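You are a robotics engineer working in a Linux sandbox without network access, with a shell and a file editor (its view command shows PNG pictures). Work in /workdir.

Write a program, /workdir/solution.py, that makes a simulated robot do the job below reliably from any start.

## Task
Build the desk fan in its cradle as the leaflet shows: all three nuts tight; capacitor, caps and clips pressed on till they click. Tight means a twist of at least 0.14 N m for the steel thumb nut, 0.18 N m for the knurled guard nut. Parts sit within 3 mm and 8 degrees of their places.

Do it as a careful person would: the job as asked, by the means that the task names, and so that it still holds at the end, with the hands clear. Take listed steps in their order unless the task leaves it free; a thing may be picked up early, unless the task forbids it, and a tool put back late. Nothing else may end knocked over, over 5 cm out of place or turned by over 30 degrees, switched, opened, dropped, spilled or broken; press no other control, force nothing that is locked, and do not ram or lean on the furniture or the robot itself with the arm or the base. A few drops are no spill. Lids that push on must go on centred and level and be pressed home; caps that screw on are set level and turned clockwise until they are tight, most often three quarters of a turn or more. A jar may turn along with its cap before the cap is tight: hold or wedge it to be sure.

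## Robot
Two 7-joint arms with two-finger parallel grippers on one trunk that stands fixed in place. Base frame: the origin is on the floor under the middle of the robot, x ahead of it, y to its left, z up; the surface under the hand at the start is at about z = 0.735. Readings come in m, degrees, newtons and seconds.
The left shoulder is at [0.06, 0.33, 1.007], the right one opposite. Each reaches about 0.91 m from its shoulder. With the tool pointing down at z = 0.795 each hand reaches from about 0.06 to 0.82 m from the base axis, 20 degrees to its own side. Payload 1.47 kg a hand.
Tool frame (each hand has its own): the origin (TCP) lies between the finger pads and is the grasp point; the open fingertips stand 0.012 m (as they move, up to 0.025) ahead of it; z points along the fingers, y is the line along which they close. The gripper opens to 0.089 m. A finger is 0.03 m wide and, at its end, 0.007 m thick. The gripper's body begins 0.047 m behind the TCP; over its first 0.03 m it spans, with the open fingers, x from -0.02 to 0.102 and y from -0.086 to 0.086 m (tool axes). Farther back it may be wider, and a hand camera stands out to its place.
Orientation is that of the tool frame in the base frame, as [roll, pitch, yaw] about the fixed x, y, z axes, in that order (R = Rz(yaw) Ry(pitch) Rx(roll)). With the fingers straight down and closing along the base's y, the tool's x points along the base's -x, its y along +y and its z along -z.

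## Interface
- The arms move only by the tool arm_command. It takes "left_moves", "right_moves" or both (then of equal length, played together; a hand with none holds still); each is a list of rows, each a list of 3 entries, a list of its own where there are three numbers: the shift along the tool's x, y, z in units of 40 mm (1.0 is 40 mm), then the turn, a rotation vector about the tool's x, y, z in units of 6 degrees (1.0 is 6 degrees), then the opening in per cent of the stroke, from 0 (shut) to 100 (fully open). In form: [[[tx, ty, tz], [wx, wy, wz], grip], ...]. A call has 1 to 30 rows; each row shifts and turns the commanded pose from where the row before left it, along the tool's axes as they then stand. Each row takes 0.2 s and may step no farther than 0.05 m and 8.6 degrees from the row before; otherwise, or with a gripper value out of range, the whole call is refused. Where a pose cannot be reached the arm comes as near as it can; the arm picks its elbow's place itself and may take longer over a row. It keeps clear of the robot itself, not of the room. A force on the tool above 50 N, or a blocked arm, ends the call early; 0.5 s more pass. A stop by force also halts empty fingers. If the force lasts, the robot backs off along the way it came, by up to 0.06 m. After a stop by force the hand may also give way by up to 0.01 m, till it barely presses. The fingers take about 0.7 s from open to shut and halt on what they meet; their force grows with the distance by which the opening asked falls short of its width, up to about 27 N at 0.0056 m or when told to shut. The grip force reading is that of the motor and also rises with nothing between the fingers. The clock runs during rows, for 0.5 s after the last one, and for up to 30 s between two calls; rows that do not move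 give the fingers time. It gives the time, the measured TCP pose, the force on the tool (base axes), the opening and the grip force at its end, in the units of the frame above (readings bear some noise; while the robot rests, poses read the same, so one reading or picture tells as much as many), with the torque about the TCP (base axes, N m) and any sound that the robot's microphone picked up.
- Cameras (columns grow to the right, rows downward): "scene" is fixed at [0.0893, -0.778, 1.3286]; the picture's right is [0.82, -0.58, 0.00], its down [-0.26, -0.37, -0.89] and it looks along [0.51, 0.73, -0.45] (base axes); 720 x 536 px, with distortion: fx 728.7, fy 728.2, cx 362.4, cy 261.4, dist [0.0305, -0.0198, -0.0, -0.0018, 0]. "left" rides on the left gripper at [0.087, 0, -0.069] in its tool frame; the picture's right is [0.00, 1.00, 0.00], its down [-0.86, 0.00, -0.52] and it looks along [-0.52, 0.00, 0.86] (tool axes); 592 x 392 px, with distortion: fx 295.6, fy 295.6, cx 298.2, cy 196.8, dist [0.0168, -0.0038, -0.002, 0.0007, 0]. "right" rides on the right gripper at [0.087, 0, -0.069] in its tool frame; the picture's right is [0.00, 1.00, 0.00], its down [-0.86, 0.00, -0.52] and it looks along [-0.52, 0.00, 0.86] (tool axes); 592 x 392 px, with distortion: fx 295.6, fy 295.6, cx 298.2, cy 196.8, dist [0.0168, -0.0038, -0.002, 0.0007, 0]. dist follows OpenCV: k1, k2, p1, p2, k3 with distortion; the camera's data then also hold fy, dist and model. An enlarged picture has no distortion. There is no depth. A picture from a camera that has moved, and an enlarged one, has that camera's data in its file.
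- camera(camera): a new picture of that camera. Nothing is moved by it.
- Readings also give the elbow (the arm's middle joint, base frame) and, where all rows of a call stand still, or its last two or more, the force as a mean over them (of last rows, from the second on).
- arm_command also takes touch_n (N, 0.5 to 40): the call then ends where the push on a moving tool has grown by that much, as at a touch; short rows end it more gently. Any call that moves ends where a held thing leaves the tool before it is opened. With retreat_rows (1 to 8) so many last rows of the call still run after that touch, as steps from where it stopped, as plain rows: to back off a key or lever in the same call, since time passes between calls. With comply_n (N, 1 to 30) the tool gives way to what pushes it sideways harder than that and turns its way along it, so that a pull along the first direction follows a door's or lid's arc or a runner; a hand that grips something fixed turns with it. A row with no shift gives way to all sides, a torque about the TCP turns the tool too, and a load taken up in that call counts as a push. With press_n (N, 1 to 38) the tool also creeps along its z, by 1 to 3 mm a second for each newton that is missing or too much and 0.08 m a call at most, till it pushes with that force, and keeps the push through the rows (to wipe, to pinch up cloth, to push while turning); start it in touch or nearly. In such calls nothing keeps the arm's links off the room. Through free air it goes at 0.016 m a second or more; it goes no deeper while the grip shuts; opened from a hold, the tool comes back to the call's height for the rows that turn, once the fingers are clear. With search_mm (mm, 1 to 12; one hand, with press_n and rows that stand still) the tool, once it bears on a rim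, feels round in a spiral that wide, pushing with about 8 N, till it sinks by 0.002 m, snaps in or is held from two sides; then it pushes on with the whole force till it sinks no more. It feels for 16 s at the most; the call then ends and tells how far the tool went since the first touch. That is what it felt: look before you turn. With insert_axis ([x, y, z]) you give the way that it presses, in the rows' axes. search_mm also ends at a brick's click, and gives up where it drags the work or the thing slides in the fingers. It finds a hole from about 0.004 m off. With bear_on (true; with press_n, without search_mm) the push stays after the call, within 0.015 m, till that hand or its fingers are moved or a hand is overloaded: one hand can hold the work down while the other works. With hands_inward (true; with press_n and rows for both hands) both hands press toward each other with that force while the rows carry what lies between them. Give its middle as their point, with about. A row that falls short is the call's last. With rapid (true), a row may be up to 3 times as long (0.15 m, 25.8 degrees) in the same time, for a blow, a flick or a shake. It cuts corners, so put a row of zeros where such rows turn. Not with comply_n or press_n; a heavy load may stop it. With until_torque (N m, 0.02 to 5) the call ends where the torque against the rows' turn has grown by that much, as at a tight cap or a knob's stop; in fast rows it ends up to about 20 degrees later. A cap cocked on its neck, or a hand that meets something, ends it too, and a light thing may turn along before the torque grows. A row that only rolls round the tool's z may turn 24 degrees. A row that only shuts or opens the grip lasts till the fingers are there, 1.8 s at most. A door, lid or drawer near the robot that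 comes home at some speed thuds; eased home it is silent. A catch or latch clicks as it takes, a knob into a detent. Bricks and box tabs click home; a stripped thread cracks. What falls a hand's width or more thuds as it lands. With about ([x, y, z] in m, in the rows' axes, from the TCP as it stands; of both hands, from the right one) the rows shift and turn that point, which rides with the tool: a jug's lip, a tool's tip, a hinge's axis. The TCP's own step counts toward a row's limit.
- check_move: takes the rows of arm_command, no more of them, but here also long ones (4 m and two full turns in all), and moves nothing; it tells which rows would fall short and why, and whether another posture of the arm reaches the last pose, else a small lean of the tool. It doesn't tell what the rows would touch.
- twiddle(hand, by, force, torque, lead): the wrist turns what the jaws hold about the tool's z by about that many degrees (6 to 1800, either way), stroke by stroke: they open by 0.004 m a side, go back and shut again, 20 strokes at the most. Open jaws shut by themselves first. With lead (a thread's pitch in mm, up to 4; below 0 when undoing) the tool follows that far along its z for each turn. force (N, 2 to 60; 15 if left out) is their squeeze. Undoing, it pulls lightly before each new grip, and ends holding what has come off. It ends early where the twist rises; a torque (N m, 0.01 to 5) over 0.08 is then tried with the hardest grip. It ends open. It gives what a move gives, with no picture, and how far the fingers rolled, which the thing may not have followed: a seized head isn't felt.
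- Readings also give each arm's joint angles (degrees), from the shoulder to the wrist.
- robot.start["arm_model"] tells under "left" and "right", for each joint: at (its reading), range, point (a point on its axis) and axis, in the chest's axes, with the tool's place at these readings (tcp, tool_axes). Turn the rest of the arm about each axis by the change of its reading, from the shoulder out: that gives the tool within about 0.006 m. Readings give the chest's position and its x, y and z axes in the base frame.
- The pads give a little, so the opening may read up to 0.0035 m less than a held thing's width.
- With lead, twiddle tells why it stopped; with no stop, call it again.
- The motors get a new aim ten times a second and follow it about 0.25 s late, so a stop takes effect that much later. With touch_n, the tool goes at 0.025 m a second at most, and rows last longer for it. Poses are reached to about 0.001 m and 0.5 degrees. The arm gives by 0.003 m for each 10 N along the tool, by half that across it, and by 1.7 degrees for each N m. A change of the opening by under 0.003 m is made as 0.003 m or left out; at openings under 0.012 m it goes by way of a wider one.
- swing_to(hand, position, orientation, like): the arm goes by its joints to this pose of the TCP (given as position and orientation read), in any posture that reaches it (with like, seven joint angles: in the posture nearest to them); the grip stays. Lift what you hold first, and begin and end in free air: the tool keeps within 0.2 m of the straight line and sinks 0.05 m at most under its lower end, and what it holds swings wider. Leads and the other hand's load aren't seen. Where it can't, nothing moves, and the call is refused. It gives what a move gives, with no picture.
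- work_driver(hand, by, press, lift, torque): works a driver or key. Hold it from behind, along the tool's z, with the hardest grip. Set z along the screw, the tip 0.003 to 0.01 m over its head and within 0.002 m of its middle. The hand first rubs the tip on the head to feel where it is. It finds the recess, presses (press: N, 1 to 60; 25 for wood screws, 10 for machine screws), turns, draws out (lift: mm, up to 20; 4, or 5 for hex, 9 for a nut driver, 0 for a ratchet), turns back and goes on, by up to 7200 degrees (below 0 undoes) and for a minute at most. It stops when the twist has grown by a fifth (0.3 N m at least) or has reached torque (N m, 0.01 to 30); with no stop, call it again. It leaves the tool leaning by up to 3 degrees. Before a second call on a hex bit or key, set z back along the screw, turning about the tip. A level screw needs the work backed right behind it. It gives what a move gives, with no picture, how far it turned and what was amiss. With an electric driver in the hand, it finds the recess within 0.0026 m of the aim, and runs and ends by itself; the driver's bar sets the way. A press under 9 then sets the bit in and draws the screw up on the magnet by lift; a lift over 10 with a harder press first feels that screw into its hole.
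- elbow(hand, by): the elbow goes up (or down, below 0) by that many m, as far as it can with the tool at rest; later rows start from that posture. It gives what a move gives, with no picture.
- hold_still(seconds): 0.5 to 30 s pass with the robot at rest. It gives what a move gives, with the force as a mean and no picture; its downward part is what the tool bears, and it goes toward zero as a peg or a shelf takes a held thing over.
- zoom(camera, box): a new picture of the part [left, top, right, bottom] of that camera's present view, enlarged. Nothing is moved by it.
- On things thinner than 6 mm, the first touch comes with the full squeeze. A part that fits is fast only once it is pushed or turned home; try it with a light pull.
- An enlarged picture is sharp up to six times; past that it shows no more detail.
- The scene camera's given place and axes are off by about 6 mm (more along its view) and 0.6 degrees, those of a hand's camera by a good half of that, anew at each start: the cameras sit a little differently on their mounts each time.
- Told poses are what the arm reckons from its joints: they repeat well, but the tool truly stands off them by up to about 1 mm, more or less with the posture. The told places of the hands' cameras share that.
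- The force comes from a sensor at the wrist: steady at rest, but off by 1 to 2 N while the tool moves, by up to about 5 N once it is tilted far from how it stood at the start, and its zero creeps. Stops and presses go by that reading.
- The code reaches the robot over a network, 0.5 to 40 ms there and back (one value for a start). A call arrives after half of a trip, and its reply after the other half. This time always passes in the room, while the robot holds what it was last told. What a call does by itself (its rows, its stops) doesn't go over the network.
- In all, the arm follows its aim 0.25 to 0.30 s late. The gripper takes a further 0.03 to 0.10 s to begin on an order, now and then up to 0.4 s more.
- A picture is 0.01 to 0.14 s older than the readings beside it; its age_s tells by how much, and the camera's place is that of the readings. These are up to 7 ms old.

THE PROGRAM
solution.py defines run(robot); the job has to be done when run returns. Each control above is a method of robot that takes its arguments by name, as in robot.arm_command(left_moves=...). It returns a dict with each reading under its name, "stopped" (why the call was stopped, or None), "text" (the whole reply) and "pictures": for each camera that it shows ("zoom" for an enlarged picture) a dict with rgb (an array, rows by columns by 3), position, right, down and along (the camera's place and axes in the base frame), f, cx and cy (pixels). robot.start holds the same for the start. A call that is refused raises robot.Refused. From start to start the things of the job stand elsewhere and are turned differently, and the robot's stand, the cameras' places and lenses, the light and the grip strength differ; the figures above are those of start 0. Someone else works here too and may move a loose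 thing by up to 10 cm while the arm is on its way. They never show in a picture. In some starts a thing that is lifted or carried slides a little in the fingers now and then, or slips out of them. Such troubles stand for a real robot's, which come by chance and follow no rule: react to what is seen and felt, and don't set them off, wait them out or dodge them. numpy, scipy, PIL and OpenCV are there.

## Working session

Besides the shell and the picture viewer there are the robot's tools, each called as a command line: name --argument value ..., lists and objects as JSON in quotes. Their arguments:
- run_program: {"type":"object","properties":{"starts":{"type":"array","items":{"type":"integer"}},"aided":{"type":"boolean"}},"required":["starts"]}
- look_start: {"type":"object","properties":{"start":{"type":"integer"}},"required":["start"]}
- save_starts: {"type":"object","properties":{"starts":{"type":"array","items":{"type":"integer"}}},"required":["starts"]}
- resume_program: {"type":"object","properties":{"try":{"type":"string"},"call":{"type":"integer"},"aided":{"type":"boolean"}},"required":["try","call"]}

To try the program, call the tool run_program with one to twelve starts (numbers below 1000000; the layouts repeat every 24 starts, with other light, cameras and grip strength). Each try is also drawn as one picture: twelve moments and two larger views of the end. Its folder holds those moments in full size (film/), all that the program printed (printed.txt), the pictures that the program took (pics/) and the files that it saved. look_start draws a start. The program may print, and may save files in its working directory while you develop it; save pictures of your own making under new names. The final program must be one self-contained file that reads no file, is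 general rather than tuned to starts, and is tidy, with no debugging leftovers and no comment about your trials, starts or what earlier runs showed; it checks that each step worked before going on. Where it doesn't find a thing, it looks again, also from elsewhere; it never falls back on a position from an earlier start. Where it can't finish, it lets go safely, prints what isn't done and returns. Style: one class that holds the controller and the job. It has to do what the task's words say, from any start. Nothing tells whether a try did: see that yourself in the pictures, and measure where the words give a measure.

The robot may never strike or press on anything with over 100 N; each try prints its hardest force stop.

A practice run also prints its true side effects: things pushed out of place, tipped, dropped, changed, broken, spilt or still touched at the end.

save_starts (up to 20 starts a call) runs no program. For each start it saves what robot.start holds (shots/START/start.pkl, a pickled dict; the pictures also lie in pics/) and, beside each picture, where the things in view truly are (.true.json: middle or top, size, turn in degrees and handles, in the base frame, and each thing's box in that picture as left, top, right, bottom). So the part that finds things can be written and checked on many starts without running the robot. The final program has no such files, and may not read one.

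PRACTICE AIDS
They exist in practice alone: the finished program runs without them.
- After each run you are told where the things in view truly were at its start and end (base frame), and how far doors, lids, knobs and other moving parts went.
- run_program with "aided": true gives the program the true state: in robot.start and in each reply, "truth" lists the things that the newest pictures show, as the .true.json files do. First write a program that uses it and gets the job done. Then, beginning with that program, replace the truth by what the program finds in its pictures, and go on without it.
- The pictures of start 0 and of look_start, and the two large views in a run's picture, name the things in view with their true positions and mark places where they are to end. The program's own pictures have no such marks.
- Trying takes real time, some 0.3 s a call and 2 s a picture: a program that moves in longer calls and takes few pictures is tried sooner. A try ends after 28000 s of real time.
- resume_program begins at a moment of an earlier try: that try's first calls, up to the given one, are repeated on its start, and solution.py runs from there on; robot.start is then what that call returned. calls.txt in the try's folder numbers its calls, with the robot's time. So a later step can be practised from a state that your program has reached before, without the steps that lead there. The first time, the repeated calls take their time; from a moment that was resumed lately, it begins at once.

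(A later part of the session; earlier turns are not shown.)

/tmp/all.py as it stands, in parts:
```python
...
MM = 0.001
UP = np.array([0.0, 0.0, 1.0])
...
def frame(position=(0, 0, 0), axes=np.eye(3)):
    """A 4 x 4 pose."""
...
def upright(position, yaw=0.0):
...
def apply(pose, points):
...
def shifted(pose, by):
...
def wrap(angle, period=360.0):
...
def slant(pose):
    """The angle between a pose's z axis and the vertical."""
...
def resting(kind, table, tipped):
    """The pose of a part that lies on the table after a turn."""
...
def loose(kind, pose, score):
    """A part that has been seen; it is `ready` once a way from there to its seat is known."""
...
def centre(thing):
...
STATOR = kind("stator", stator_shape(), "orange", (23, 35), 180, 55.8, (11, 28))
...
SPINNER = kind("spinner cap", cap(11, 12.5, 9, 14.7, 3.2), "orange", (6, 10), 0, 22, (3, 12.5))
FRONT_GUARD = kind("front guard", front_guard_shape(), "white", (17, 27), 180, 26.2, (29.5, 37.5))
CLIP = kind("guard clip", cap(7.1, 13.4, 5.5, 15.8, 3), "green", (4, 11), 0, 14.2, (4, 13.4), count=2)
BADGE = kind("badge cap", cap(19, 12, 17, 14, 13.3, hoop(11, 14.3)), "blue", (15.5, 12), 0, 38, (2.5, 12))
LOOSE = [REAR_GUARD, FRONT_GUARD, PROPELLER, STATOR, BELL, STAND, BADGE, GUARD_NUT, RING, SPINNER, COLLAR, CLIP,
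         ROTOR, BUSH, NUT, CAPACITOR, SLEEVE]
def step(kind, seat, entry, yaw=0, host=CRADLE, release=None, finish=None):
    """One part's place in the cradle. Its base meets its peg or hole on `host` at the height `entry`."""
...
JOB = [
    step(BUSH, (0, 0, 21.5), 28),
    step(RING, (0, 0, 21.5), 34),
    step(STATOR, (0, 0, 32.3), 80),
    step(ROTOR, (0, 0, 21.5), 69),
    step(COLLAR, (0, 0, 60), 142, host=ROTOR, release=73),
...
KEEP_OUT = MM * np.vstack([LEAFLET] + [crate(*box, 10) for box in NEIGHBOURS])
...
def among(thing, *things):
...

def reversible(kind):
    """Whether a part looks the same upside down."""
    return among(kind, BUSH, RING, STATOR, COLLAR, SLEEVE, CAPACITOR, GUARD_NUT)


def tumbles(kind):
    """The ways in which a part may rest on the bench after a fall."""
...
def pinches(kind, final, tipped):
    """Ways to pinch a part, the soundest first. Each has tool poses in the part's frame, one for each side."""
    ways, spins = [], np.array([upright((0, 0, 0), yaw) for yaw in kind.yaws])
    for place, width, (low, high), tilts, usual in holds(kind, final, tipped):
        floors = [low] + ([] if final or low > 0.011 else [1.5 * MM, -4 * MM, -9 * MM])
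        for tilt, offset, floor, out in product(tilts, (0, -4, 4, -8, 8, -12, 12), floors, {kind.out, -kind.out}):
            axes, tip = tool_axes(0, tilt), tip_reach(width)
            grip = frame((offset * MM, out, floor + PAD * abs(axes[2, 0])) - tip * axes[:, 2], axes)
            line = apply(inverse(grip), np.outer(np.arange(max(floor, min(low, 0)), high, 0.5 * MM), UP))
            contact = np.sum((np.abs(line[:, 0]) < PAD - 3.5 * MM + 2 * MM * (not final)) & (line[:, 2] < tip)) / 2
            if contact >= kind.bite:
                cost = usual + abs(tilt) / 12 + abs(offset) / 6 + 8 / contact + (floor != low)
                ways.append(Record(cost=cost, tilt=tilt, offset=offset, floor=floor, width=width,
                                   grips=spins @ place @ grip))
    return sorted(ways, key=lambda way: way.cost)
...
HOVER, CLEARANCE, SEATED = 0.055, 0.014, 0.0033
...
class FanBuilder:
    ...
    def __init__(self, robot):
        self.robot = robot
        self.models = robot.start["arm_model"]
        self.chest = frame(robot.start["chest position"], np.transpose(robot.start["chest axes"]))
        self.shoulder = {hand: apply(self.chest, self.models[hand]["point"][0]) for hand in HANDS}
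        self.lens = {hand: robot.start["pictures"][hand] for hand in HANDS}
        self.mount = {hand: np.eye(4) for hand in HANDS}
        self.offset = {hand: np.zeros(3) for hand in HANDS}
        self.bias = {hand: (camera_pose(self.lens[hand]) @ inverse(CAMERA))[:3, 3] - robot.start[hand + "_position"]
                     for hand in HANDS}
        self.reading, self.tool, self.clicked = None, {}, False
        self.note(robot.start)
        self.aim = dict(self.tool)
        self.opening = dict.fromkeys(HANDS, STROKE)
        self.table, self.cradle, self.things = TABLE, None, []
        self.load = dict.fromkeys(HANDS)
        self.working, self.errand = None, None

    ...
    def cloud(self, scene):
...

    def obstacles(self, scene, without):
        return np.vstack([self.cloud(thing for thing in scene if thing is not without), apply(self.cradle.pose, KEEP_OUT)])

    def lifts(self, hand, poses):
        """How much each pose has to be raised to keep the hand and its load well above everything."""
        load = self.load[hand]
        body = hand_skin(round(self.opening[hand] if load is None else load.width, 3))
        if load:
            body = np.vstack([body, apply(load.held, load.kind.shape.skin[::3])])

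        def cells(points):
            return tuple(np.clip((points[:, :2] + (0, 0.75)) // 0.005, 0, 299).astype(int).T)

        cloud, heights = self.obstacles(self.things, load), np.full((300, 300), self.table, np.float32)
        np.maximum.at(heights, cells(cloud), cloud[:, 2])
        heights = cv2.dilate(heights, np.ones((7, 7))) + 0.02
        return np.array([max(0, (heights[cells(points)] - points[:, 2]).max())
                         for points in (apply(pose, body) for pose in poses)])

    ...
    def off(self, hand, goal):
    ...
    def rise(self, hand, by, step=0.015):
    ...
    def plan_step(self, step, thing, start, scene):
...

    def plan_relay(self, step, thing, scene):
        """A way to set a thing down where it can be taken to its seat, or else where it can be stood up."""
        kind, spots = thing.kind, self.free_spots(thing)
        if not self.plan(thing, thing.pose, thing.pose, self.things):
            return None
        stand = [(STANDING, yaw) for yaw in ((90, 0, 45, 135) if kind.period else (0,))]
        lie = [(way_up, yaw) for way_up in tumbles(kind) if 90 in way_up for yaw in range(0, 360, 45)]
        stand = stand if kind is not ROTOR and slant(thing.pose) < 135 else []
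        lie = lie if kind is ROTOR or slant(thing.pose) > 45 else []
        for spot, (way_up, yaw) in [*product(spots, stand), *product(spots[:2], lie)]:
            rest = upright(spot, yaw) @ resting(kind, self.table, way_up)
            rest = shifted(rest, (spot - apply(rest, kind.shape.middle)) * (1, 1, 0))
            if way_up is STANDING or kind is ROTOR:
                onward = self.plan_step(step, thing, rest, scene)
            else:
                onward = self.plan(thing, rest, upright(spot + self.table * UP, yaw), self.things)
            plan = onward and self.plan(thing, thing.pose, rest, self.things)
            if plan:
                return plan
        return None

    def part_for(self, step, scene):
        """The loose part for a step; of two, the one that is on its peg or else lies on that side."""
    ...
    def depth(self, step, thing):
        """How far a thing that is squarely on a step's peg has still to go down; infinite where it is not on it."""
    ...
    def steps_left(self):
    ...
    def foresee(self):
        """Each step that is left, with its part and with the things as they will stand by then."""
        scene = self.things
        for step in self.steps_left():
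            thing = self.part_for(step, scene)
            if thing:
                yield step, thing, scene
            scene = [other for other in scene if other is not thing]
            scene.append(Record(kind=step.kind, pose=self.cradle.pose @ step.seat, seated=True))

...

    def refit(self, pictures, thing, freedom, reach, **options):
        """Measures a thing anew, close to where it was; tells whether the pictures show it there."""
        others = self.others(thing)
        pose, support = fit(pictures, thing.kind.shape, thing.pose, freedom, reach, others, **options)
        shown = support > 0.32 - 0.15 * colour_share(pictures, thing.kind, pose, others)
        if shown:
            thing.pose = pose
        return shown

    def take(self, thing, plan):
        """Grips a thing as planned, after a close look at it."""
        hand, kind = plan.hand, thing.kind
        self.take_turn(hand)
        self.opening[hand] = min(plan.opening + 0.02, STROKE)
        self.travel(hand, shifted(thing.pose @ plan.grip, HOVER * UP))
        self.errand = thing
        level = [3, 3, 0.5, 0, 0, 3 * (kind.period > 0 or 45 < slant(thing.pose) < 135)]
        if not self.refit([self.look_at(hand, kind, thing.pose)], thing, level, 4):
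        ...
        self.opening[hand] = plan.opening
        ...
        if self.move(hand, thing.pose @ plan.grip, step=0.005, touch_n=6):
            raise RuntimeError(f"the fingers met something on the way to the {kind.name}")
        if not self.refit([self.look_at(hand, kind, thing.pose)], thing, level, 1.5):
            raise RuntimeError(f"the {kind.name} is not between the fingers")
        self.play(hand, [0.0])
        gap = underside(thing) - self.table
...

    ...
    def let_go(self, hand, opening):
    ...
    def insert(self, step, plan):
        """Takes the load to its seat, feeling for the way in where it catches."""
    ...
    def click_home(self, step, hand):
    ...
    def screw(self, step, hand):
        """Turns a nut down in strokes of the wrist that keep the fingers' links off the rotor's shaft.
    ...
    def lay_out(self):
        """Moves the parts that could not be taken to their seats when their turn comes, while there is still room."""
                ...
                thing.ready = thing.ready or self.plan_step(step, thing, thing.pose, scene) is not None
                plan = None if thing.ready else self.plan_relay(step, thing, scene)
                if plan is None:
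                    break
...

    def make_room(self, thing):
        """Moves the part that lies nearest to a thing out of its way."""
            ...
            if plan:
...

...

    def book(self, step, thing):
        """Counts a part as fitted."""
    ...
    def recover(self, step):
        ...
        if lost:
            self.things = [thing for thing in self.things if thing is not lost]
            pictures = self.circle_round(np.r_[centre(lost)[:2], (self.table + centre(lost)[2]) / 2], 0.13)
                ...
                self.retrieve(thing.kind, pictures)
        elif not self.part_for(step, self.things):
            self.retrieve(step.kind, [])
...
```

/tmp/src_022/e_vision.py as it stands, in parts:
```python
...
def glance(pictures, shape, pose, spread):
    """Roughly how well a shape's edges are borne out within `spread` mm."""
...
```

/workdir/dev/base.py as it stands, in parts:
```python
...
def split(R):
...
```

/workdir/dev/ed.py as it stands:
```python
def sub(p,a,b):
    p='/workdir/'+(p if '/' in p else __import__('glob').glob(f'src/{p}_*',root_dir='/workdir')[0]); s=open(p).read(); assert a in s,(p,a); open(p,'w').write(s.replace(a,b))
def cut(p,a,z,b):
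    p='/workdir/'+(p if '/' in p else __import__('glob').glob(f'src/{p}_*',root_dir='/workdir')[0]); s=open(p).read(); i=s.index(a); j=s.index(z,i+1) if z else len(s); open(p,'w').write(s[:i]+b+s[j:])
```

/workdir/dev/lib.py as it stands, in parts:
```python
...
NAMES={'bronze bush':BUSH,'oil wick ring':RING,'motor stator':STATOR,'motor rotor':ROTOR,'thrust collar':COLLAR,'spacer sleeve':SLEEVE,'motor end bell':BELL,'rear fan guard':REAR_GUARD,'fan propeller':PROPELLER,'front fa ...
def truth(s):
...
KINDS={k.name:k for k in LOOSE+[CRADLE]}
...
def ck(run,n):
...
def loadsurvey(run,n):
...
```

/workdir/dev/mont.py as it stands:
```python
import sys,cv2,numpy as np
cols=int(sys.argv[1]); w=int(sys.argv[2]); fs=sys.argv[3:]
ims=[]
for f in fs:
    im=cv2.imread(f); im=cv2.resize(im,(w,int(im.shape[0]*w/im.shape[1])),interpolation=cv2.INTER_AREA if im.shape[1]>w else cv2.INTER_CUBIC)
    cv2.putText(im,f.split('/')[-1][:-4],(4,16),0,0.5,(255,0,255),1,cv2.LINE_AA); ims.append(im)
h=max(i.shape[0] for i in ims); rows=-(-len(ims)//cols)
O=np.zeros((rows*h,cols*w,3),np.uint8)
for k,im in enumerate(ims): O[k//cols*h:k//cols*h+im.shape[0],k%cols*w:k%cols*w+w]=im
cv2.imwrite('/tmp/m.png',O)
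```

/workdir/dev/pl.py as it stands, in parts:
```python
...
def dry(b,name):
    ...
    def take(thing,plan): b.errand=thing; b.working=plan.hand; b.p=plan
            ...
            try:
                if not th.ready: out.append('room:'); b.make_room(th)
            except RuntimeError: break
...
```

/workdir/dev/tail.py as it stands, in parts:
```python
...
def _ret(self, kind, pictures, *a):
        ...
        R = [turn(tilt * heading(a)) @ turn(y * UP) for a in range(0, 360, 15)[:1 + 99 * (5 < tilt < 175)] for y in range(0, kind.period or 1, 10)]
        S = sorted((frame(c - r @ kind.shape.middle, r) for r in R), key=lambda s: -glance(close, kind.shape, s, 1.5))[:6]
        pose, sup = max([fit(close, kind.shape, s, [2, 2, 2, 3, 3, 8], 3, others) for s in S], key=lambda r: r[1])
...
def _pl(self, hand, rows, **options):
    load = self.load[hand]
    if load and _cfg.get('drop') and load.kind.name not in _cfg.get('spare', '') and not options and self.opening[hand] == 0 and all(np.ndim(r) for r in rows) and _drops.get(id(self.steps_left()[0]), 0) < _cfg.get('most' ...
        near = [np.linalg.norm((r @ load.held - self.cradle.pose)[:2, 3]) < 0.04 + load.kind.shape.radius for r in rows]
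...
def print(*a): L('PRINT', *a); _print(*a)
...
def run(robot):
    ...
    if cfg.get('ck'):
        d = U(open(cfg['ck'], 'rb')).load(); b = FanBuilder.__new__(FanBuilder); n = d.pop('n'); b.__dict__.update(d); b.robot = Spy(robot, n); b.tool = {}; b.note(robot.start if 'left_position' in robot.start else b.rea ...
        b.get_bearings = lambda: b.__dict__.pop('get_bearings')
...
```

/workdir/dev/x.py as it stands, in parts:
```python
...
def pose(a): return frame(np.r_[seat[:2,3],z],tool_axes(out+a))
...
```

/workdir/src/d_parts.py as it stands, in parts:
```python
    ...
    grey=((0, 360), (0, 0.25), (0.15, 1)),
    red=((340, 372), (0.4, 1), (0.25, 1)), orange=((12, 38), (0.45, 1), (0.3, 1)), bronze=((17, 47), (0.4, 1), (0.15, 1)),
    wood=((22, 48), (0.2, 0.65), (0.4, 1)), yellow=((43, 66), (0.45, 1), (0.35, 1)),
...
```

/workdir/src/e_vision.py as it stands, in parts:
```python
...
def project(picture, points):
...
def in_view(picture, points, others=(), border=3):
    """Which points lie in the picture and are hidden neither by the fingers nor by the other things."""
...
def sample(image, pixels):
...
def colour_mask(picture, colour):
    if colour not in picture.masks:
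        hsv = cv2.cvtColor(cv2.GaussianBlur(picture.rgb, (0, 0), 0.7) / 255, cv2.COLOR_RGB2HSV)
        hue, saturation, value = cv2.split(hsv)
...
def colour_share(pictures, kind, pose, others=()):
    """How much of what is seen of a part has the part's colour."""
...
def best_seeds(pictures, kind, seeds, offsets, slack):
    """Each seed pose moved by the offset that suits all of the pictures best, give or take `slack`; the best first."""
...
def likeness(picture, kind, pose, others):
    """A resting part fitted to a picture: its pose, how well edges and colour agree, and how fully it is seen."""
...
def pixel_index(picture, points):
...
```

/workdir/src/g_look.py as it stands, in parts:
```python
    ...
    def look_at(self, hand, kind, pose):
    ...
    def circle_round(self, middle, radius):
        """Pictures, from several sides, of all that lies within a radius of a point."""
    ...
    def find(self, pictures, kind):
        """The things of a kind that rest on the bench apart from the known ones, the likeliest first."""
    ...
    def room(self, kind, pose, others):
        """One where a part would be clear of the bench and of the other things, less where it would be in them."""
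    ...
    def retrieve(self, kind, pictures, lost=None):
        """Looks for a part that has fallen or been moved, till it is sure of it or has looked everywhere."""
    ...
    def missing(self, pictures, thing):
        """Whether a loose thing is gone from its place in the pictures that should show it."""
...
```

```bash
cd /workdir; grep -E "fit[0-9]+ (take|weigh_up) .* sup 0\.([01].|2[0-5]) " runs/02[012]_*/log.txt | sed -E 's/ +/ /g; s/\/log.txt//; s/runs.//' | cut -c1-140
```

```text
021_start1: fit10 take guard clip sup 0.01 col 0.00 d [-0.8 0.2 0. ] [-0. 0. 0.] at [-25. -91.2 0. ] slant 0.00
021_start4: fit85 take thumb nut sup 0.03 col 0.00 d [-0.2 0.8 -0. ] [-0. 0. 0.] at [394.1 16.2 9.7] slant 90.00
021_start4: fit86 take thumb nut sup 0.03 col 0.00 d [ 0.1 0.5 -0. ] [-0. 0. -0.] at [393.8 58.5 9.7] slant 90.00
021_start5: fit5 take rotor sup 0.25 col 1.00 d [ 0.5 -1.7 -0.1] [-0. 0. 0.6] at [-37.7 -82.2 16.6] slant 90.00
021_start5: fit6 take rotor sup 0.24 col 1.00 d [ 0.1 -1.2 -0.1] [-0. 0. 0.6] at [-37.6 -81.8 16.5] slant 90.00
021_start5: fit53 take rotor sup 0.07 col 1.00 d [-1.6 -0.4 0.1] [ 0. -0. -3.] at [434. -24.1 16.8] slant 90.00
021_start5: fit54 take rotor sup 0.09 col 1.00 d [2.2 1. 0.1] [0. 0. 1.8] at [ -38.1 -221.1 16.6] slant 90.00
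021_start8: fit27 take stator sup 0.03 col 0.00 d [ 3.9 -1.3 -0. ] [0. 0. 0.4] at [-181. 219.7 0.7] slant 0.00
022_start11: fit49 weigh_up rotor sup 0.24 col 0.77 d [-0.4 0.7 -0.3] [-0.1 0.9 -0.1] at [-96.4 -46.4 36.6] slant 89.10
022_start12: fit42 take guard clip sup 0.20 col 1.00 d [0. 1.1 0.1] [ 0. -0. 0.] at [ 112. -133.7 0.1] slant 0.00
022_start12: fit50 weigh_up rear guard sup 0.17 col 0.81 d [-0.3 -0.8 -0.4] [ 0.9 -0.1 -0.7] at [ 255.6 -117.5 21.9] slant 0.22
022_start3: fit31 weigh_up stator sup 0.25 col 0.30 d [ 0.7 -0.1 1.4] [-0.7 1.8 1.6] at [ 0.5 -0.4 95.2] slant 1.97
022_start5: fit200 take rotor sup 0.24 col 0.88 d [ 0.3 -0.3 0.2] [ 0. -0. -0.2] at [135.2 252.3 16.8] slant 90.00
```

```bash
cd /workdir; grep -A12 -B4 "fit50 " runs/022_start12/log.txt | sed -E 's/ +/ /g' | cut -c1-160; grep -A9 -B3 "fit31 " runs/022_start3/log.txt | sed -E 's/ +/ /g' | cut -c1-160; python3 dev/mont.py 3 520 runs/022_start12/f050.jpg runs/022_start3/f031.jpg runs/022_start12/f042.jpg
```

```text
 #1175 arm_c r 4 {'touch_n': 6} t 2681.60 [774.9 67.4 786.7] F [0.2, -0.9, 0.1] T 0.13 az 15 j3 -23 w 14.80 0.00 
 fit49 take rear guard sup 0.67 col 1.00 d [ 0. -0.1 -0.2] [-0. -0. -0.1] at [ 255.3 -119.5 2.1] slant 0.00
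 #1177 arm_c r 1 t 2682.70 [774.6 67.9 786.9] F [0.7, -0.8, 0.0] T 0.11 az 15 j3 -22 w 3.20 25.10 
 #1178 arm_c r 4 t 2684.10 [774.1 67.7 806.3] F [0.1, -0.9, -1.1] T 0.14 az 16 j3 -23 w 3.20 25.40 
 fit50 weigh_up rear guard sup 0.17 col 0.81 d [-0.3 -0.8 -0.4] [ 0.9 -0.1 -0.7] at [ 255.6 -117.5 21.9] slant 0.22
 fit51 weigh_up rear guard sup 0.63 col 1.00 d [-1.5 -2.3 -0.2] [-0. 9.8 -5.9] at [ 252.4 -112.5 15.1] slant 4.05
 #1180 arm_c r 30 t 2691.20 [ 422.4 -329.6 812.4] F [0.1, -0.6, -0.5] T 0.11 az 10 j3 28 w 3.20 25.20 
 #1181 arm_c r 7 t 2693.20 [ 357.4 -404.3 801. ] F [0.5, -0.7, -0.9] T 0.12 az 8 j3 12 w 3.20 24.60 
 fit52 weigh_up rear guard sup 0.62 col 1.00 d [-0. -0.3 0.2] [-1. -0. -1.] at [-215.3 299. 13.8] slant 1.33
 #1183 arm_c r 5 {'touch_n': 3} t 2694.80 [ 356.9 -405.1 786.2] F [0.1, -0.9, -0.1] T 0.10 az 7 j3 11 w 3.20 25.30 
 #1184 arm_c r 1 t 2696.00 [ 357.1 -404.7 785.2] F [0.2, -0.7, 0.0] T 0.12 az 7 j3 12 w 14.80 0.10 
 #1185 arm_c r 5 t 2697.60 [ 356.7 -404.3 840.5] F [0.2, -0.5, -0.3] T 0.11 az 7 j3 11 w 14.80 0.00 
 fit53 set_down rear guard sup 0.61 col 1.00 d [-0.3 1. 1.7] [0. 0. 1.3] at [-214. 300.6 1.7] slant 0.00
 plan_relay 0s rotor None
 plan_relay 24s thumb nut None
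 plan_relay 4s guard clip None
 plan_relay 0s front guard None
 #201 arm_c l 4 t 458.70 [525.3 -25.3 788.9] F [0.1, 0.0, -2.9] T 0.01 az -15 j3 15 w 56.00 28.20 
 fit30 weigh_up stator sup 0.52 col 1.00 d [-0.3 0.4 0.1] [-0.2 -0.2 -0. ] at [-117.8 114.6 21.5] slant 0.44
 #203 arm_c l 14 t 462.20 [639.7 92.3 864.4] F [0.5, 0.3, -2.9] T 0.01 az 45 j3 2 w 56.00 28.10 
 fit31 weigh_up stator sup 0.25 col 0.30 d [ 0.7 -0.1 1.4] [-0.7 1.8 1.6] at [ 0.5 -0.4 95.2] slant 1.97
 fit32 weigh_up stator sup 0.48 col 0.80 d [ 0.1 0. -0.8] [ 0.1 -0.1 -1.7] at [-0.2 0.4 92.4] slant 0.23
 fit33 sight cradle sup 0.55 col 0.65 d [-0.2 0.1 -0.1] [-0. -0. -0.] at [ 0.1 0.2 -0.1] slant 0.00
 #206 arm_c l 1 t 463.50 [639.5 92.3 865.1] F [0.1, 0.2, -3.4] T 0.00 az 43 j3 2 w 56.00 27.40 
 #207 arm_c l 4 {'touch_n': 5} t 464.90 [639.7 92.2 858.1] F [0.3, 0.1, -3.2] T 0.01 az 43 j3 2 w 56.00 27.90 
 #208 arm_c l 14 {'touch_n': 6} t 468.20 [640.1 92.4 804.9] F [-0.9, 0.8, 1.5] T 0.05 az 43 j3 2 w 56.00 28.10 
 insert 20s height 31.79
 #209 arm_c l 1 t 469.60 [640. 92.4 805.1] F [0.4, -0.2, -0.1] T 0.00 az 43 j3 2 w 65.60 0.00 
 #210 arm_c l 5 t 471.20 [640. 91.9 852.7] F [0.6, 0.0, -0.3] T 0.00 az 43 j3 2 w 65.60 0.10 
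 fit34 fit_part stator sup 0.51 col 1.00 d [-0.1 -0. 1.2] [-0.1 -0.1 -0.2] at [-0. 0.1 33.5] slant 0.10
```

View /tmp/m.png

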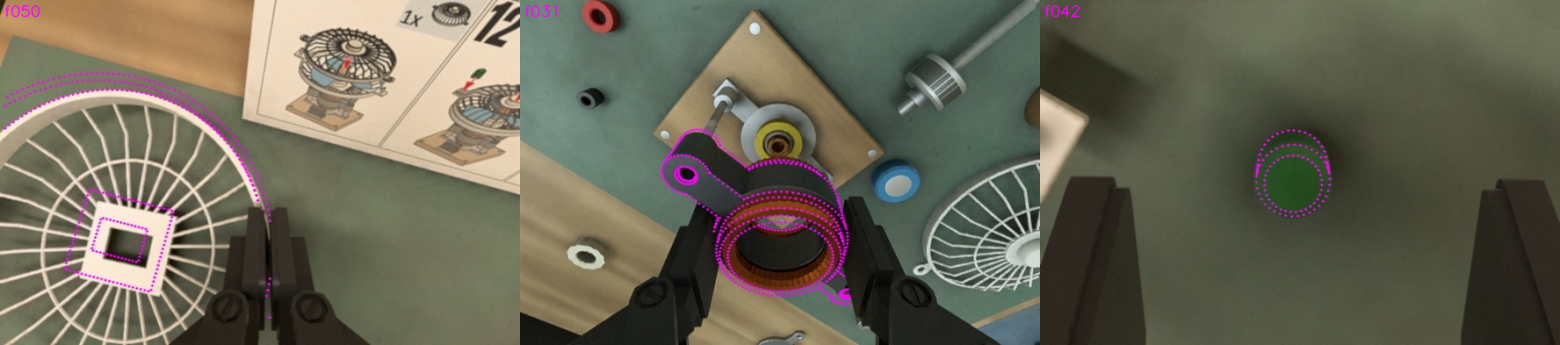

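```bash
cd /workdir; cat > /tmp/e3.py <<'P'
exec(open('/workdir/dev/ed.py').read())
sub('d','''def reversible(kind)''','''def without(things, *gone):
    return [thing for thing in things if not among(thing, *gone)]


def reversible(kind)''')
sub('d','14.2, (4, 13.4), count=2)','14.2, (4, 13.4), count=2, clarity=0.8)')
sub('d','''floors = [low] + ([] if final or low > 0.011 else [1.5 * MM, -4 * MM, -9 * MM])''','''floors = {low} if final or low > 0.011 else {low, low + 3 * MM, 1.5 * MM, -4 * MM, -9 * MM}''')
cut('f','    def obstacles(','    def lifts(','''    def obstacles(self, scene, but):
        return np.vstack([self.cloud(without(scene, but)), apply(self.cradle.pose, KEEP_OUT)])

''')
sub('f','''self.working, self.errand = None, None''','''self.working, self.errand, self.secured = None, None, None''')
sub('h','''    def plan_relay(self, step, thing, scene):
        """A way to set a thing down where it can be taken to its seat, or else where it can be stood up."""''','''    def plan_relay(self, step, thing, now, then):
        """A way to set a thing down where it can later be taken to its seat, or else where it can be stood up."""''')
sub('h','if not self.plan(thing, thing.pose, thing.pose, self.things):','if not self.plan(thing, thing.pose, thing.pose, now):')
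sub('h','onward = self.plan_step(step, thing, rest, scene)','onward = self.plan_step(step, thing, rest, then)')
sub('h','upright(spot + self.table * UP, yaw), self.things)','upright(spot + self.table * UP, yaw), now)')
sub('h','self.plan(thing, thing.pose, rest, self.things)','self.plan(thing, thing.pose, rest, now)')
sub('h','''            scene = [other for other in scene if other is not thing]
            scene.append(Record(kind=step.kind, pose=self.cradle.pose @ step.seat, seated=True))''','''            scene = without(scene, thing) + [Record(kind=step.kind, pose=self.cradle.pose @ step.seat, seated=True)]''')
sub('i','''    def refit(self, pictures, thing, freedom, reach, **options):''','''    def refit(self, pictures, thing, freedom, reach, least=0.32, **options):''')
sub('i','shown = support > 0.32 - 0.15 * colour_share','shown = support > least - 0.15 * colour_share')
sub('i','''            raise RuntimeError(f"the fingers met something on the way to the {kind.name}")
''','''            raise RuntimeError(f"the fingers met something on the way to the {kind.name}")
        if self.off(hand, thing.pose @ plan.grip) > 3.5 * MM:
            raise RuntimeError(f"the arm fell short of the {kind.name}")
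''')
sub('i','self.plan_relay(step, thing, scene)\n                if plan is None','self.plan_relay(step, thing, self.things, scene)\n                if plan is None')
cut('i','    def make_room(','    def book(','''    def make_room(self, step, thing):
        """Moves away a part that keeps the hand from a thing."""
        tree, rest = cKDTree(apply(thing.pose, thing.kind.shape.skin)), self.things
        near = [(tree.query(apply(other.pose, other.kind.shape.skin))[0].min(), later, other, scene)
                for later, other, scene in self.foresee() if other is not thing]
        for _, later, other, scene in sorted(near, key=lambda entry: entry[0])[:3]:
            rest = without(rest, other)
            if self.plan_step(step, thing, thing.pose, rest) or self.plan_relay(step, thing, rest, rest):
                plan = self.plan_relay(later, other, self.things, scene)
                if plan:
                    return self.relay(other, plan)
        self.errand = thing
        raise RuntimeError(f"there is no room to take the {thing.kind.name}")

    def prepare(self, step):
        """A step's part and the plan for it, after moving whatever has to be moved first."""
        for _ in range(5):
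            self.lay_out()
            thing = self.part_for(step, self.things)
            if thing is None:
                raise RuntimeError(f"the {step.kind.name} was not found")
            plan = self.plan_step(step, thing, thing.pose, self.things)
            if plan:
                return thing, plan
            if not thing.ready:
                self.make_room(step, thing)
            thing.ready = False
        raise RuntimeError(f"there is no way to take the {step.kind.name} to its seat")

    def fit_part(self, step):
        """Takes a step's part to its seat, makes it fast, and looks whether it sits there."""
        kind, thing = step.kind, self.part_for(step, self.things)
        if thing and (not step.finish or self.secured is step) and self.depth(step, thing) < SEATED:
            return self.book(step, thing)
        thing, plan = self.prepare(step)
        hand = plan.hand
        self.take(thing, plan)
        self.insert(step, plan)
        if step.finish == "click":
            self.click_home(step, hand)
        if step.finish in (None, "click"):
            self.let_go(hand, plan.opening)
        else:
            self.screw(step, hand)
        self.secured = step
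        self.rise(hand, 0.05)
        thing.pose = shifted(plan.goal, (step.seat[2, 3] - step.release) * UP)
        picture = self.look_at(hand, kind, thing.pose)
        if (not self.refit([picture], thing, [0.6, 0.6, 3, 2, 2, 2], 3, least=0.43, pivot=thing.pose[:3, 3])
                or self.depth(step, thing) > SEATED):
            raise RuntimeError(f"the {kind.name} is not seen on its seat")
        self.book(step, thing)

''')
cut('i','            self.things = [thing for thing in self.things if thing is not lost]','        elif not self.part_for','''            self.things = without(self.things, lost)
            pictures = self.circle_round(np.r_[centre(lost)[:2], (self.table + centre(lost)[2]) / 2], 0.13)
            moved = [thing for thing in self.things if not thing.seated and self.missing(pictures, thing)]
            self.things, self.errand = without(self.things, *moved), None
            for thing in [lost] + moved:
                self.retrieve(thing.kind, pictures, thing)
''')
sub('dev/pl.py','b.make_room(th)','b.make_room(st,th)')
sub('dev/tail.py','''                S = sorted((frame(c - r @ kind.shape.middle, r) for r in R), key=lambda s: -glance(close, kind.shape, s, 1.5))[:6]'''.strip(),'''S = best_seeds(close, kind, [frame(c - r @ kind.shape.middle, r) for r in R], np.zeros((1, 3)), 1.5 * MM)[:6]''')
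P
python3 /tmp/e3.py; cat > dev/mc.py <<'P'
exec(open('/workdir/dev/lib.py').read())
# Monte Carlo: can a part that fell near the cradle be brought to its seat?
run,seed=sys.argv[1],int(sys.argv[2]); rng=np.random.default_rng(seed)
for i in map(int,sys.argv[3:]):
    b=ck(run+'/',i); b.secured=None; st=JOB[i]; k=st.kind; base=b.things; th0=b.part_for(st,base); base=without(base,th0); cr=b.cradle.pose
    for t in base: t.ready=True
    if k.count>1: base=[t for t in base if t.seated or t.kind is not k]
    tree=cKDTree(b.cloud(base)); res=[]; t0=time.time()
    while len(res)<8:
        x,y=rng.uniform(-85,85),rng.uniform(-65,80); rest=tumbles(k)[rng.integers(len(tumbles(k)))]
        on=abs(x)<68 and -48<y<63
        T=upright((0,0,0),rng.uniform(0,360))@resting(k,b.table+.016*on,rest); T=shifted(T,(apply(cr,np.array([x,y,0])*MM)-apply(T,k.shape.middle))*(1,1,0))
        sk=apply(T,k.shape.skin); sk=sk[sk[:,2]>sk[:,2].min()+.003]
        if tree.query(sk)[0].min()<.0015 or b.room(k,T,base)<.99: continue
        th=loose(k,T,.5); b.things=base+[th]; n=[0]
        def relay(thing,plan): thing.pose=plan.goal; n[0]+=1
        b.relay=relay
        try: b.prepare(st); ok=n[0]
        except RuntimeError: ok='X'
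        res.append(f'({x:.0f},{y:.0f},s{slant(T):.0f}):{ok}')
    print(run[4:],i,k.name,f'{time.time()-t0:.0f}s',' '.join(res),flush=True)
P
(OMP_NUM_THREADS=1 timeout 570 python3 dev/mc.py 021_start1 1 0 4 5 8 10 > /tmp/o1 2>&1 &  OMP_NUM_THREADS=1 timeout 570 python3 dev/mc.py 021_start8 2 0 1 4 6 9 12 14 > /tmp/o2 2>&1; wait); cat /tmp/o1 /tmp/o2
```

```text
start1 0 bronze bush 47s (-50,-27,s0):0 (-58,76,s0):0 (71,-59,s90):2 (54,34,s90):1 (51,-37,s90):2 (60,60,s90):1 (-38,-64,s90):3 (37,56,s90):1
start1 4 thrust collar 38s (-43,46,s90):2 (62,27,s90):2 (-44,-28,s0):0 (-41,46,s0):0 (-66,-36,s0):0 (47,50,s90):1 (-64,41,s90):1 (-46,57,s0):0
start1 5 spacer sleeve 53s (81,26,s90):2 (-51,78,s90):2 (1,-63,s0):0 (-36,43,s0):0 (85,-27,s0):0 (44,-61,s90):2 (-36,49,s90):2 (-72,75,s0):0
start1 8 thumb nut 69s (-53,33,s90):2 (-61,39,s180):2 (50,32,s180):2 (75,-62,s0):0 (-40,-23,s90):X (-82,-53,s0):0 (-81,55,s180):2 (-80,52,s90):1
start1 10 capacitor 234s (-81,-55,s90):2 (-40,-24,s0):X (42,-47,s90):1 (-55,26,s90):2 (-12,-47,s0):1 (-20,78,s90):2 (-38,38,s90):2 (38,61,s90):2
start8 0 bronze bush 31s (-41,-22,s0):0 (-18,-38,s90):2 (31,58,s0):0 (-56,-39,s0):0 (-66,-62,s90):X (-46,35,s90):2 (-83,-22,s0):1 (-60,-35,s90):X
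start8 1 oil wick ring 31s (-50,-28,s0):1 (54,-48,s0):0 (40,63,s0):0 (79,-63,s0):0 (37,-31,s0):0 (40,-27,s0):1 (20,-42,s0):0 (-58,-39,s0):0
start8 4 thrust collar 148s (40,-39,s90):2 (-48,-62,s0):X (-64,53,s0):0 (38,15,s90):X (59,31,s90):2 (18,-44,s0):X (20,-46,s0):X (48,39,s90):1
start8 6 spacer sleeve 128s (64,-36,s0):0 (25,34,s90):2 (67,-35,s0):0 (52,75,s0):0 (-21,78,s90):2 (22,-63,s90):X (14,-36,s0):X (62,-29,s90):2
start8 9 thumb nut 146s (-33,42,s0):0 (11,-36,s90):X (-81,33,s90):2 (-56,44,s90):1 (55,43,s90):2 (25,-61,s90):X (-15,-47,s0):X (-55,51,s90):2
```

```bash
cd /workdir; cat > dev/sv.py <<'P'
exec(open('/workdir/dev/lib.py').read())
# re-run the stock taking on saved surveys and compare with the true places
for run in sys.argv[1:]:
    s=int(run.split('start')[1]); things,P=loadsurvey(run,1); b=ck(run+'/',0); b.cradle=things[0]; b.things=[b.cradle]; t0=time.time(); out=[]; T=truth(s)
    for k in LOOSE:
        f=b.find(P,k); b.things+=f[:k.count]
        tr=[t for t in T if NAMES.get(t['name']) is k]
        errs=[min(np.linalg.norm(centre(x)[:2]-t['centre'][:2]) for t in tr)*1000 if tr else -1 for x in f[:k.count]]
        if len(f)<k.count or max(errs)>8 or f[k.count-1].score<.3 or (len(f)>k.count and f[k.count].score>.7*f[k.count-1].score): out.append(f'{k.name} {[round(float(x.score),2) for x in f[:3]]} e{np.round(errs)}')
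    print(run,f'{time.time()-t0:.0f}s','; '.join(out),flush=True)
P
(OMP_NUM_THREADS=1 timeout 570 python3 dev/sv.py 021_start1 021_start4 021_start5 021_start8 > /tmp/o1 2>&1 &  OMP_NUM_THREADS=1 timeout 570 python3 dev/sv.py 022_start3 022_start11 022_start12 022_start5 > /tmp/o2 2>&1; wait); cat /tmp/o1 /tmp/o2
```

```text
021_start1 73s propeller [0.64] e[12.]
021_start4 58s propeller [0.6] e[11.]; spinner cap [0.29] e[1.]
021_start5 67s propeller [0.62] e[10.]
021_start8 66s propeller [0.66] e[9.]
022_start3 57s propeller [0.53] e[9.]
022_start11 50s propeller [0.67] e[11.]
022_start12 47s propeller [0.62] e[11.]; stator [0.15] e[1.]
022_start5 65s propeller [0.62] e[10.]
```

```bash
cd /workdir; cat > /tmp/h3.py <<'P'
exec(open('/workdir/dev/lib.py').read())
import collections
D=collections.defaultdict(list)
for run in ['021_start1','021_start4','021_start5','021_start8','022_start3','022_start11','022_start12']:
    things,P=loadsurvey(run,1)
    for t in things:
        for p in P:
            s=apply(t.pose,t.kind.trace); m=in_view(p,s,without(things,t))
            if m.mean()>.8:
                h=cv2.cvtColor(sample(p.rgb,project(p,s[m])[None])/255,cv2.COLOR_RGB2HSV)[0]; h[:,0]=wrap(h[:,0]-120)+120
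                D[t.kind.name].append([*np.median(h,0),colour_share([p],t.kind,t.pose,without(things,t))])
for k,v in D.items():
    v=np.array(v); print(k,KINDS[k].colour,len(v),'h',np.percentile(v[:,0],[0,50,100]).round(),'s',np.percentile(v[:,1],[0,50,100]),'v',np.percentile(v[:,2],[0,50,100]),'share',np.percentile(v[:,3],[0,10,50]))
P
OMP_NUM_THREADS=1 python3 /tmp/h3.py
```

```text
cradle steel 31 h [ 20.  89. 185.] s [0.   0.03 0.15] v [0.65 0.92 1.  ] share [0.96 1.   1.  ]
rear guard white 24 h [  0.  60. 179.] s [0.   0.04 0.14] v [0.85 0.96 1.  ] share [1. 1. 1.]
front guard white 21 h [ 34.  52. 148.] s [0.03 0.08 0.2 ] v [0.75 0.88 0.99] share [0.92 0.96 1.  ]
propeller blue 26 h [199. 203. 205.] s [0.28 0.46 0.66] v [0.66 0.86 1.  ] share [0.68 1.   1.  ]
stator orange 23 h [22. 26. 32.] s [0.43 0.63 0.83] v [0.53 0.88 0.98] share [0.4  0.55 1.  ]
end bell steel 20 h [ 30. 105. 225.] s [0.   0.03 0.16] v [0.59 0.89 1.  ] share [0.92 0.96 1.  ]
wooden stand wood 24 h [31. 35. 40.] s [0.35 0.42 0.53] v [0.65 0.84 0.93] share [1. 1. 1.]
badge cap blue 31 h [197. 203. 206.] s [0.26 0.53 0.65] v [0.65 0.82 1.  ] share [0.86 0.92 1.  ]
guard nut white 28 h [ 46.  60. 141.] s [0.01 0.09 0.16] v [0.83 0.94 1.  ] share [1. 1. 1.]
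oil wick ring yellow 25 h [46. 50. 58.] s [0.6  0.67 0.73] v [0.75 0.9  1.  ] share [0.95 1.   1.  ]
spinner cap orange 30 h [22. 26. 32.] s [0.41 0.6  0.81] v [0.71 0.94 1.  ] share [0.   0.11 1.  ]
thrust collar red 33 h [2. 4. 6.] s [0.59 0.66 0.72] v [0.3  0.77 0.96] share [0.71 1.   1.  ]
guard clip green 65 h [110. 125. 138.] s [0.32 0.44 0.54] v [0.45 0.68 0.84] share [1. 1. 1.]
rotor grey 25 h [ 34.  56. 140.] s [0.04 0.09 0.22] v [0.32 0.53 0.97] share [0.85 0.97 1.  ]
bronze bush bronze 25 h [ 31.  34. 110.] s [0.17 0.53 0.79] v [0.25 0.74 0.98] share [0.31 0.5  1.  ]
thumb nut steel 56 h [  6.  64. 222.] s [0.   0.05 0.17] v [0.51 0.84 1.  ] share [1. 1. 1.]
capacitor black 29 h [ 27. 100. 196.] s [0.01 0.08 0.19] v [0.21 0.37 0.55] share [0.96 1.   1.  ]
spacer sleeve black 62 h [ 25.  66. 189.] s [0.02 0.09 0.28] v [0.09 0.27 0.52] share [0.93 1.   1.  ]
```

```bash
cd /workdir; cat > /tmp/h3.py <<'P'
exec(open('/workdir/dev/lib.py').read())
for run,k in [('021_start4',SPINNER),('022_start12',STATOR)]:
    things,P=loadsurvey(run,1)
    for t in things:
        for p in P:
            s=apply(t.pose,t.kind.trace); m=in_view(p,s,without(things,t))
            if t.kind is k and m.mean()>.5:
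                h=cv2.cvtColor(cv2.GaussianBlur(p.rgb,(0,0),.7)/255,cv2.COLOR_RGB2HSV)[pixel_index(p,s[m])]
                print(k.name,m.mean(),colour_share([p],t.kind,t.pose,without(things,t)),h.min(0),h.max(0),h[:,2].max()-1, likeness(p,k,t.pose,without(things,t))[1:])
P
OMP_NUM_THREADS=1 python3 /tmp/h3.py
```

```text
spinner cap 0.5625 1.0 [27.85  0.7   0.99] [28.8   0.75  1.  ] -3.886223e-05 (np.float64(0.4884120018097262), 0.6442307692307692)
spinner cap 1.0 1.0 [24.4   0.56  0.91] [24.85  0.59  0.93] -0.066708446 (np.float64(0.47565949796365825), 1)
spinner cap 1.0 0.125 [29.18  0.37  0.99] [33.04  0.48  1.  ] -1.8179417e-05 (np.float64(0.0), 1)
stator 1.0 0.4 [21.17  0.35  0.58] [34.1   0.55  0.94] -0.06386435 (np.float64(0.10383418937855537), 1)
stator 1.0 0.4666666666666667 [21.35  0.36  0.49] [32.75  0.54  0.88] -0.11757076 (np.float64(0.11966084300313345), 1)
```

```bash
cd /workdir; cat > /tmp/e4.py <<'P'
exec(open('/workdir/dev/ed.py').read())
sub('d','orange=((12, 38), (0.45, 1), (0.3, 1))','orange=((12, 37), (0.36, 1), (0.3, 1))')
sub('e','cv2.GaussianBlur(picture.rgb, (0, 0), 0.7) / 255','cv2.GaussianBlur(picture.rgb, (0, 0), 0.7) / 256')
sub('dev/tail.py',"if load and _cfg.get('drop') and","if load and _cfg.get('drop') and len(JOB) - len(self.steps_left()) >= _cfg.get('from', 0) and")
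sub('dev/tail.py',"b.__dict__.update(d); b.robot","b.secured = None; b.__dict__.update(d); b.robot")
P
python3 /tmp/e4.py; (OMP_NUM_THREADS=1 timeout 570 python3 dev/sv.py 021_start1 021_start4 021_start5 > /tmp/o1 2>&1 &  OMP_NUM_THREADS=1 timeout 570 python3 dev/sv.py 022_start3 022_start11 022_start12  > /tmp/o2 2>&1; wait); cat /tmp/o1 /tmp/o2; (OMP_NUM_THREADS=1 python3 dev/pl.py 022_start3 022_start11 > /tmp/o1 & OMP_NUM_THREADS=1 python3 dev/pl.py 022_start12 10 022_start5 >/tmp/o2; wait); cat /tmp/o1 /tmp/o2; CFG='{"drop":0.014,"near":3,"help":1,"skip":1,"most":1,"from":4,"spare":"rotor"}' dev/mk
```

```text
021_start1 69s propeller [0.64] e[12.]
021_start4 50s propeller [0.6] e[11.]
021_start5 60s propeller [0.62] e[10.]
022_start3 52s propeller [0.53] e[9.]
022_start11 48s propeller [0.67] e[11.]
022_start12 43s propeller [0.62] e[11.]
022_start3 35s <rotor r72 90>90> <capacitor l36 90>0> l-12/7 l0/3 l0/1 r-48/5 l-12/3 l0/2 l0/2 l0/2 l0/2 r0/2 l12/3 l0/1 l0/1 l0/2 l12/3 r-12/4 l24/8 r-12/4 r24/6
022_start11 29s <rotor r48 90>90> <capacitor r-48 90>0> <guard nut l0 0>0> <spinner c r0 0>0> <guard cli r0 0>0> r0/4 r0/3 r0/0 l-48/5 r-12/3 r0/2 r0/2 r0/1 r0/1 r0/1 r12/3 l0/2 l0/1 l0/2 r0/1 r0/1 l0/3 r0/4 r0/2
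022_start12 18s <rotor r72 90>90> <capacitor r-60 90>0> <badge cap r-24 0>0> r0/4 r0/4 r0/1 r36/5 r-12/3 r0/2 r0/2 r0/1 r0/1 r0/1 r12/3 l0/2 r0/3 r0/2 r0/1 r0/2 l-24/5 r24/5 r0/1
10 71s <capacitor l48 90>90> <capacitor l-48 90>0> <guard cli r-24 0>0> r0/4 r0/3 r0/1 l-12/2 <guard nut l12 0>0> l-12/3 l0/2 r0/3 r0/1 r0/2 r0/1 l12/3 l0/1 r0/2 l0/2 l-24/7 r-12/3 l0/3 r-12/10 r24/5
022_start5 29s <rotor r-96 90>90> <capacitor l36 90>0> r0/5 r0/3 r0/1 l-48/5 r-12/3 r0/2 r0/2 r0/1 r0/1 r0/1 l12/3 l0/1 l0/1 l0/2 l24/5 r0/1 r0/3 r24/5 r24/5
```

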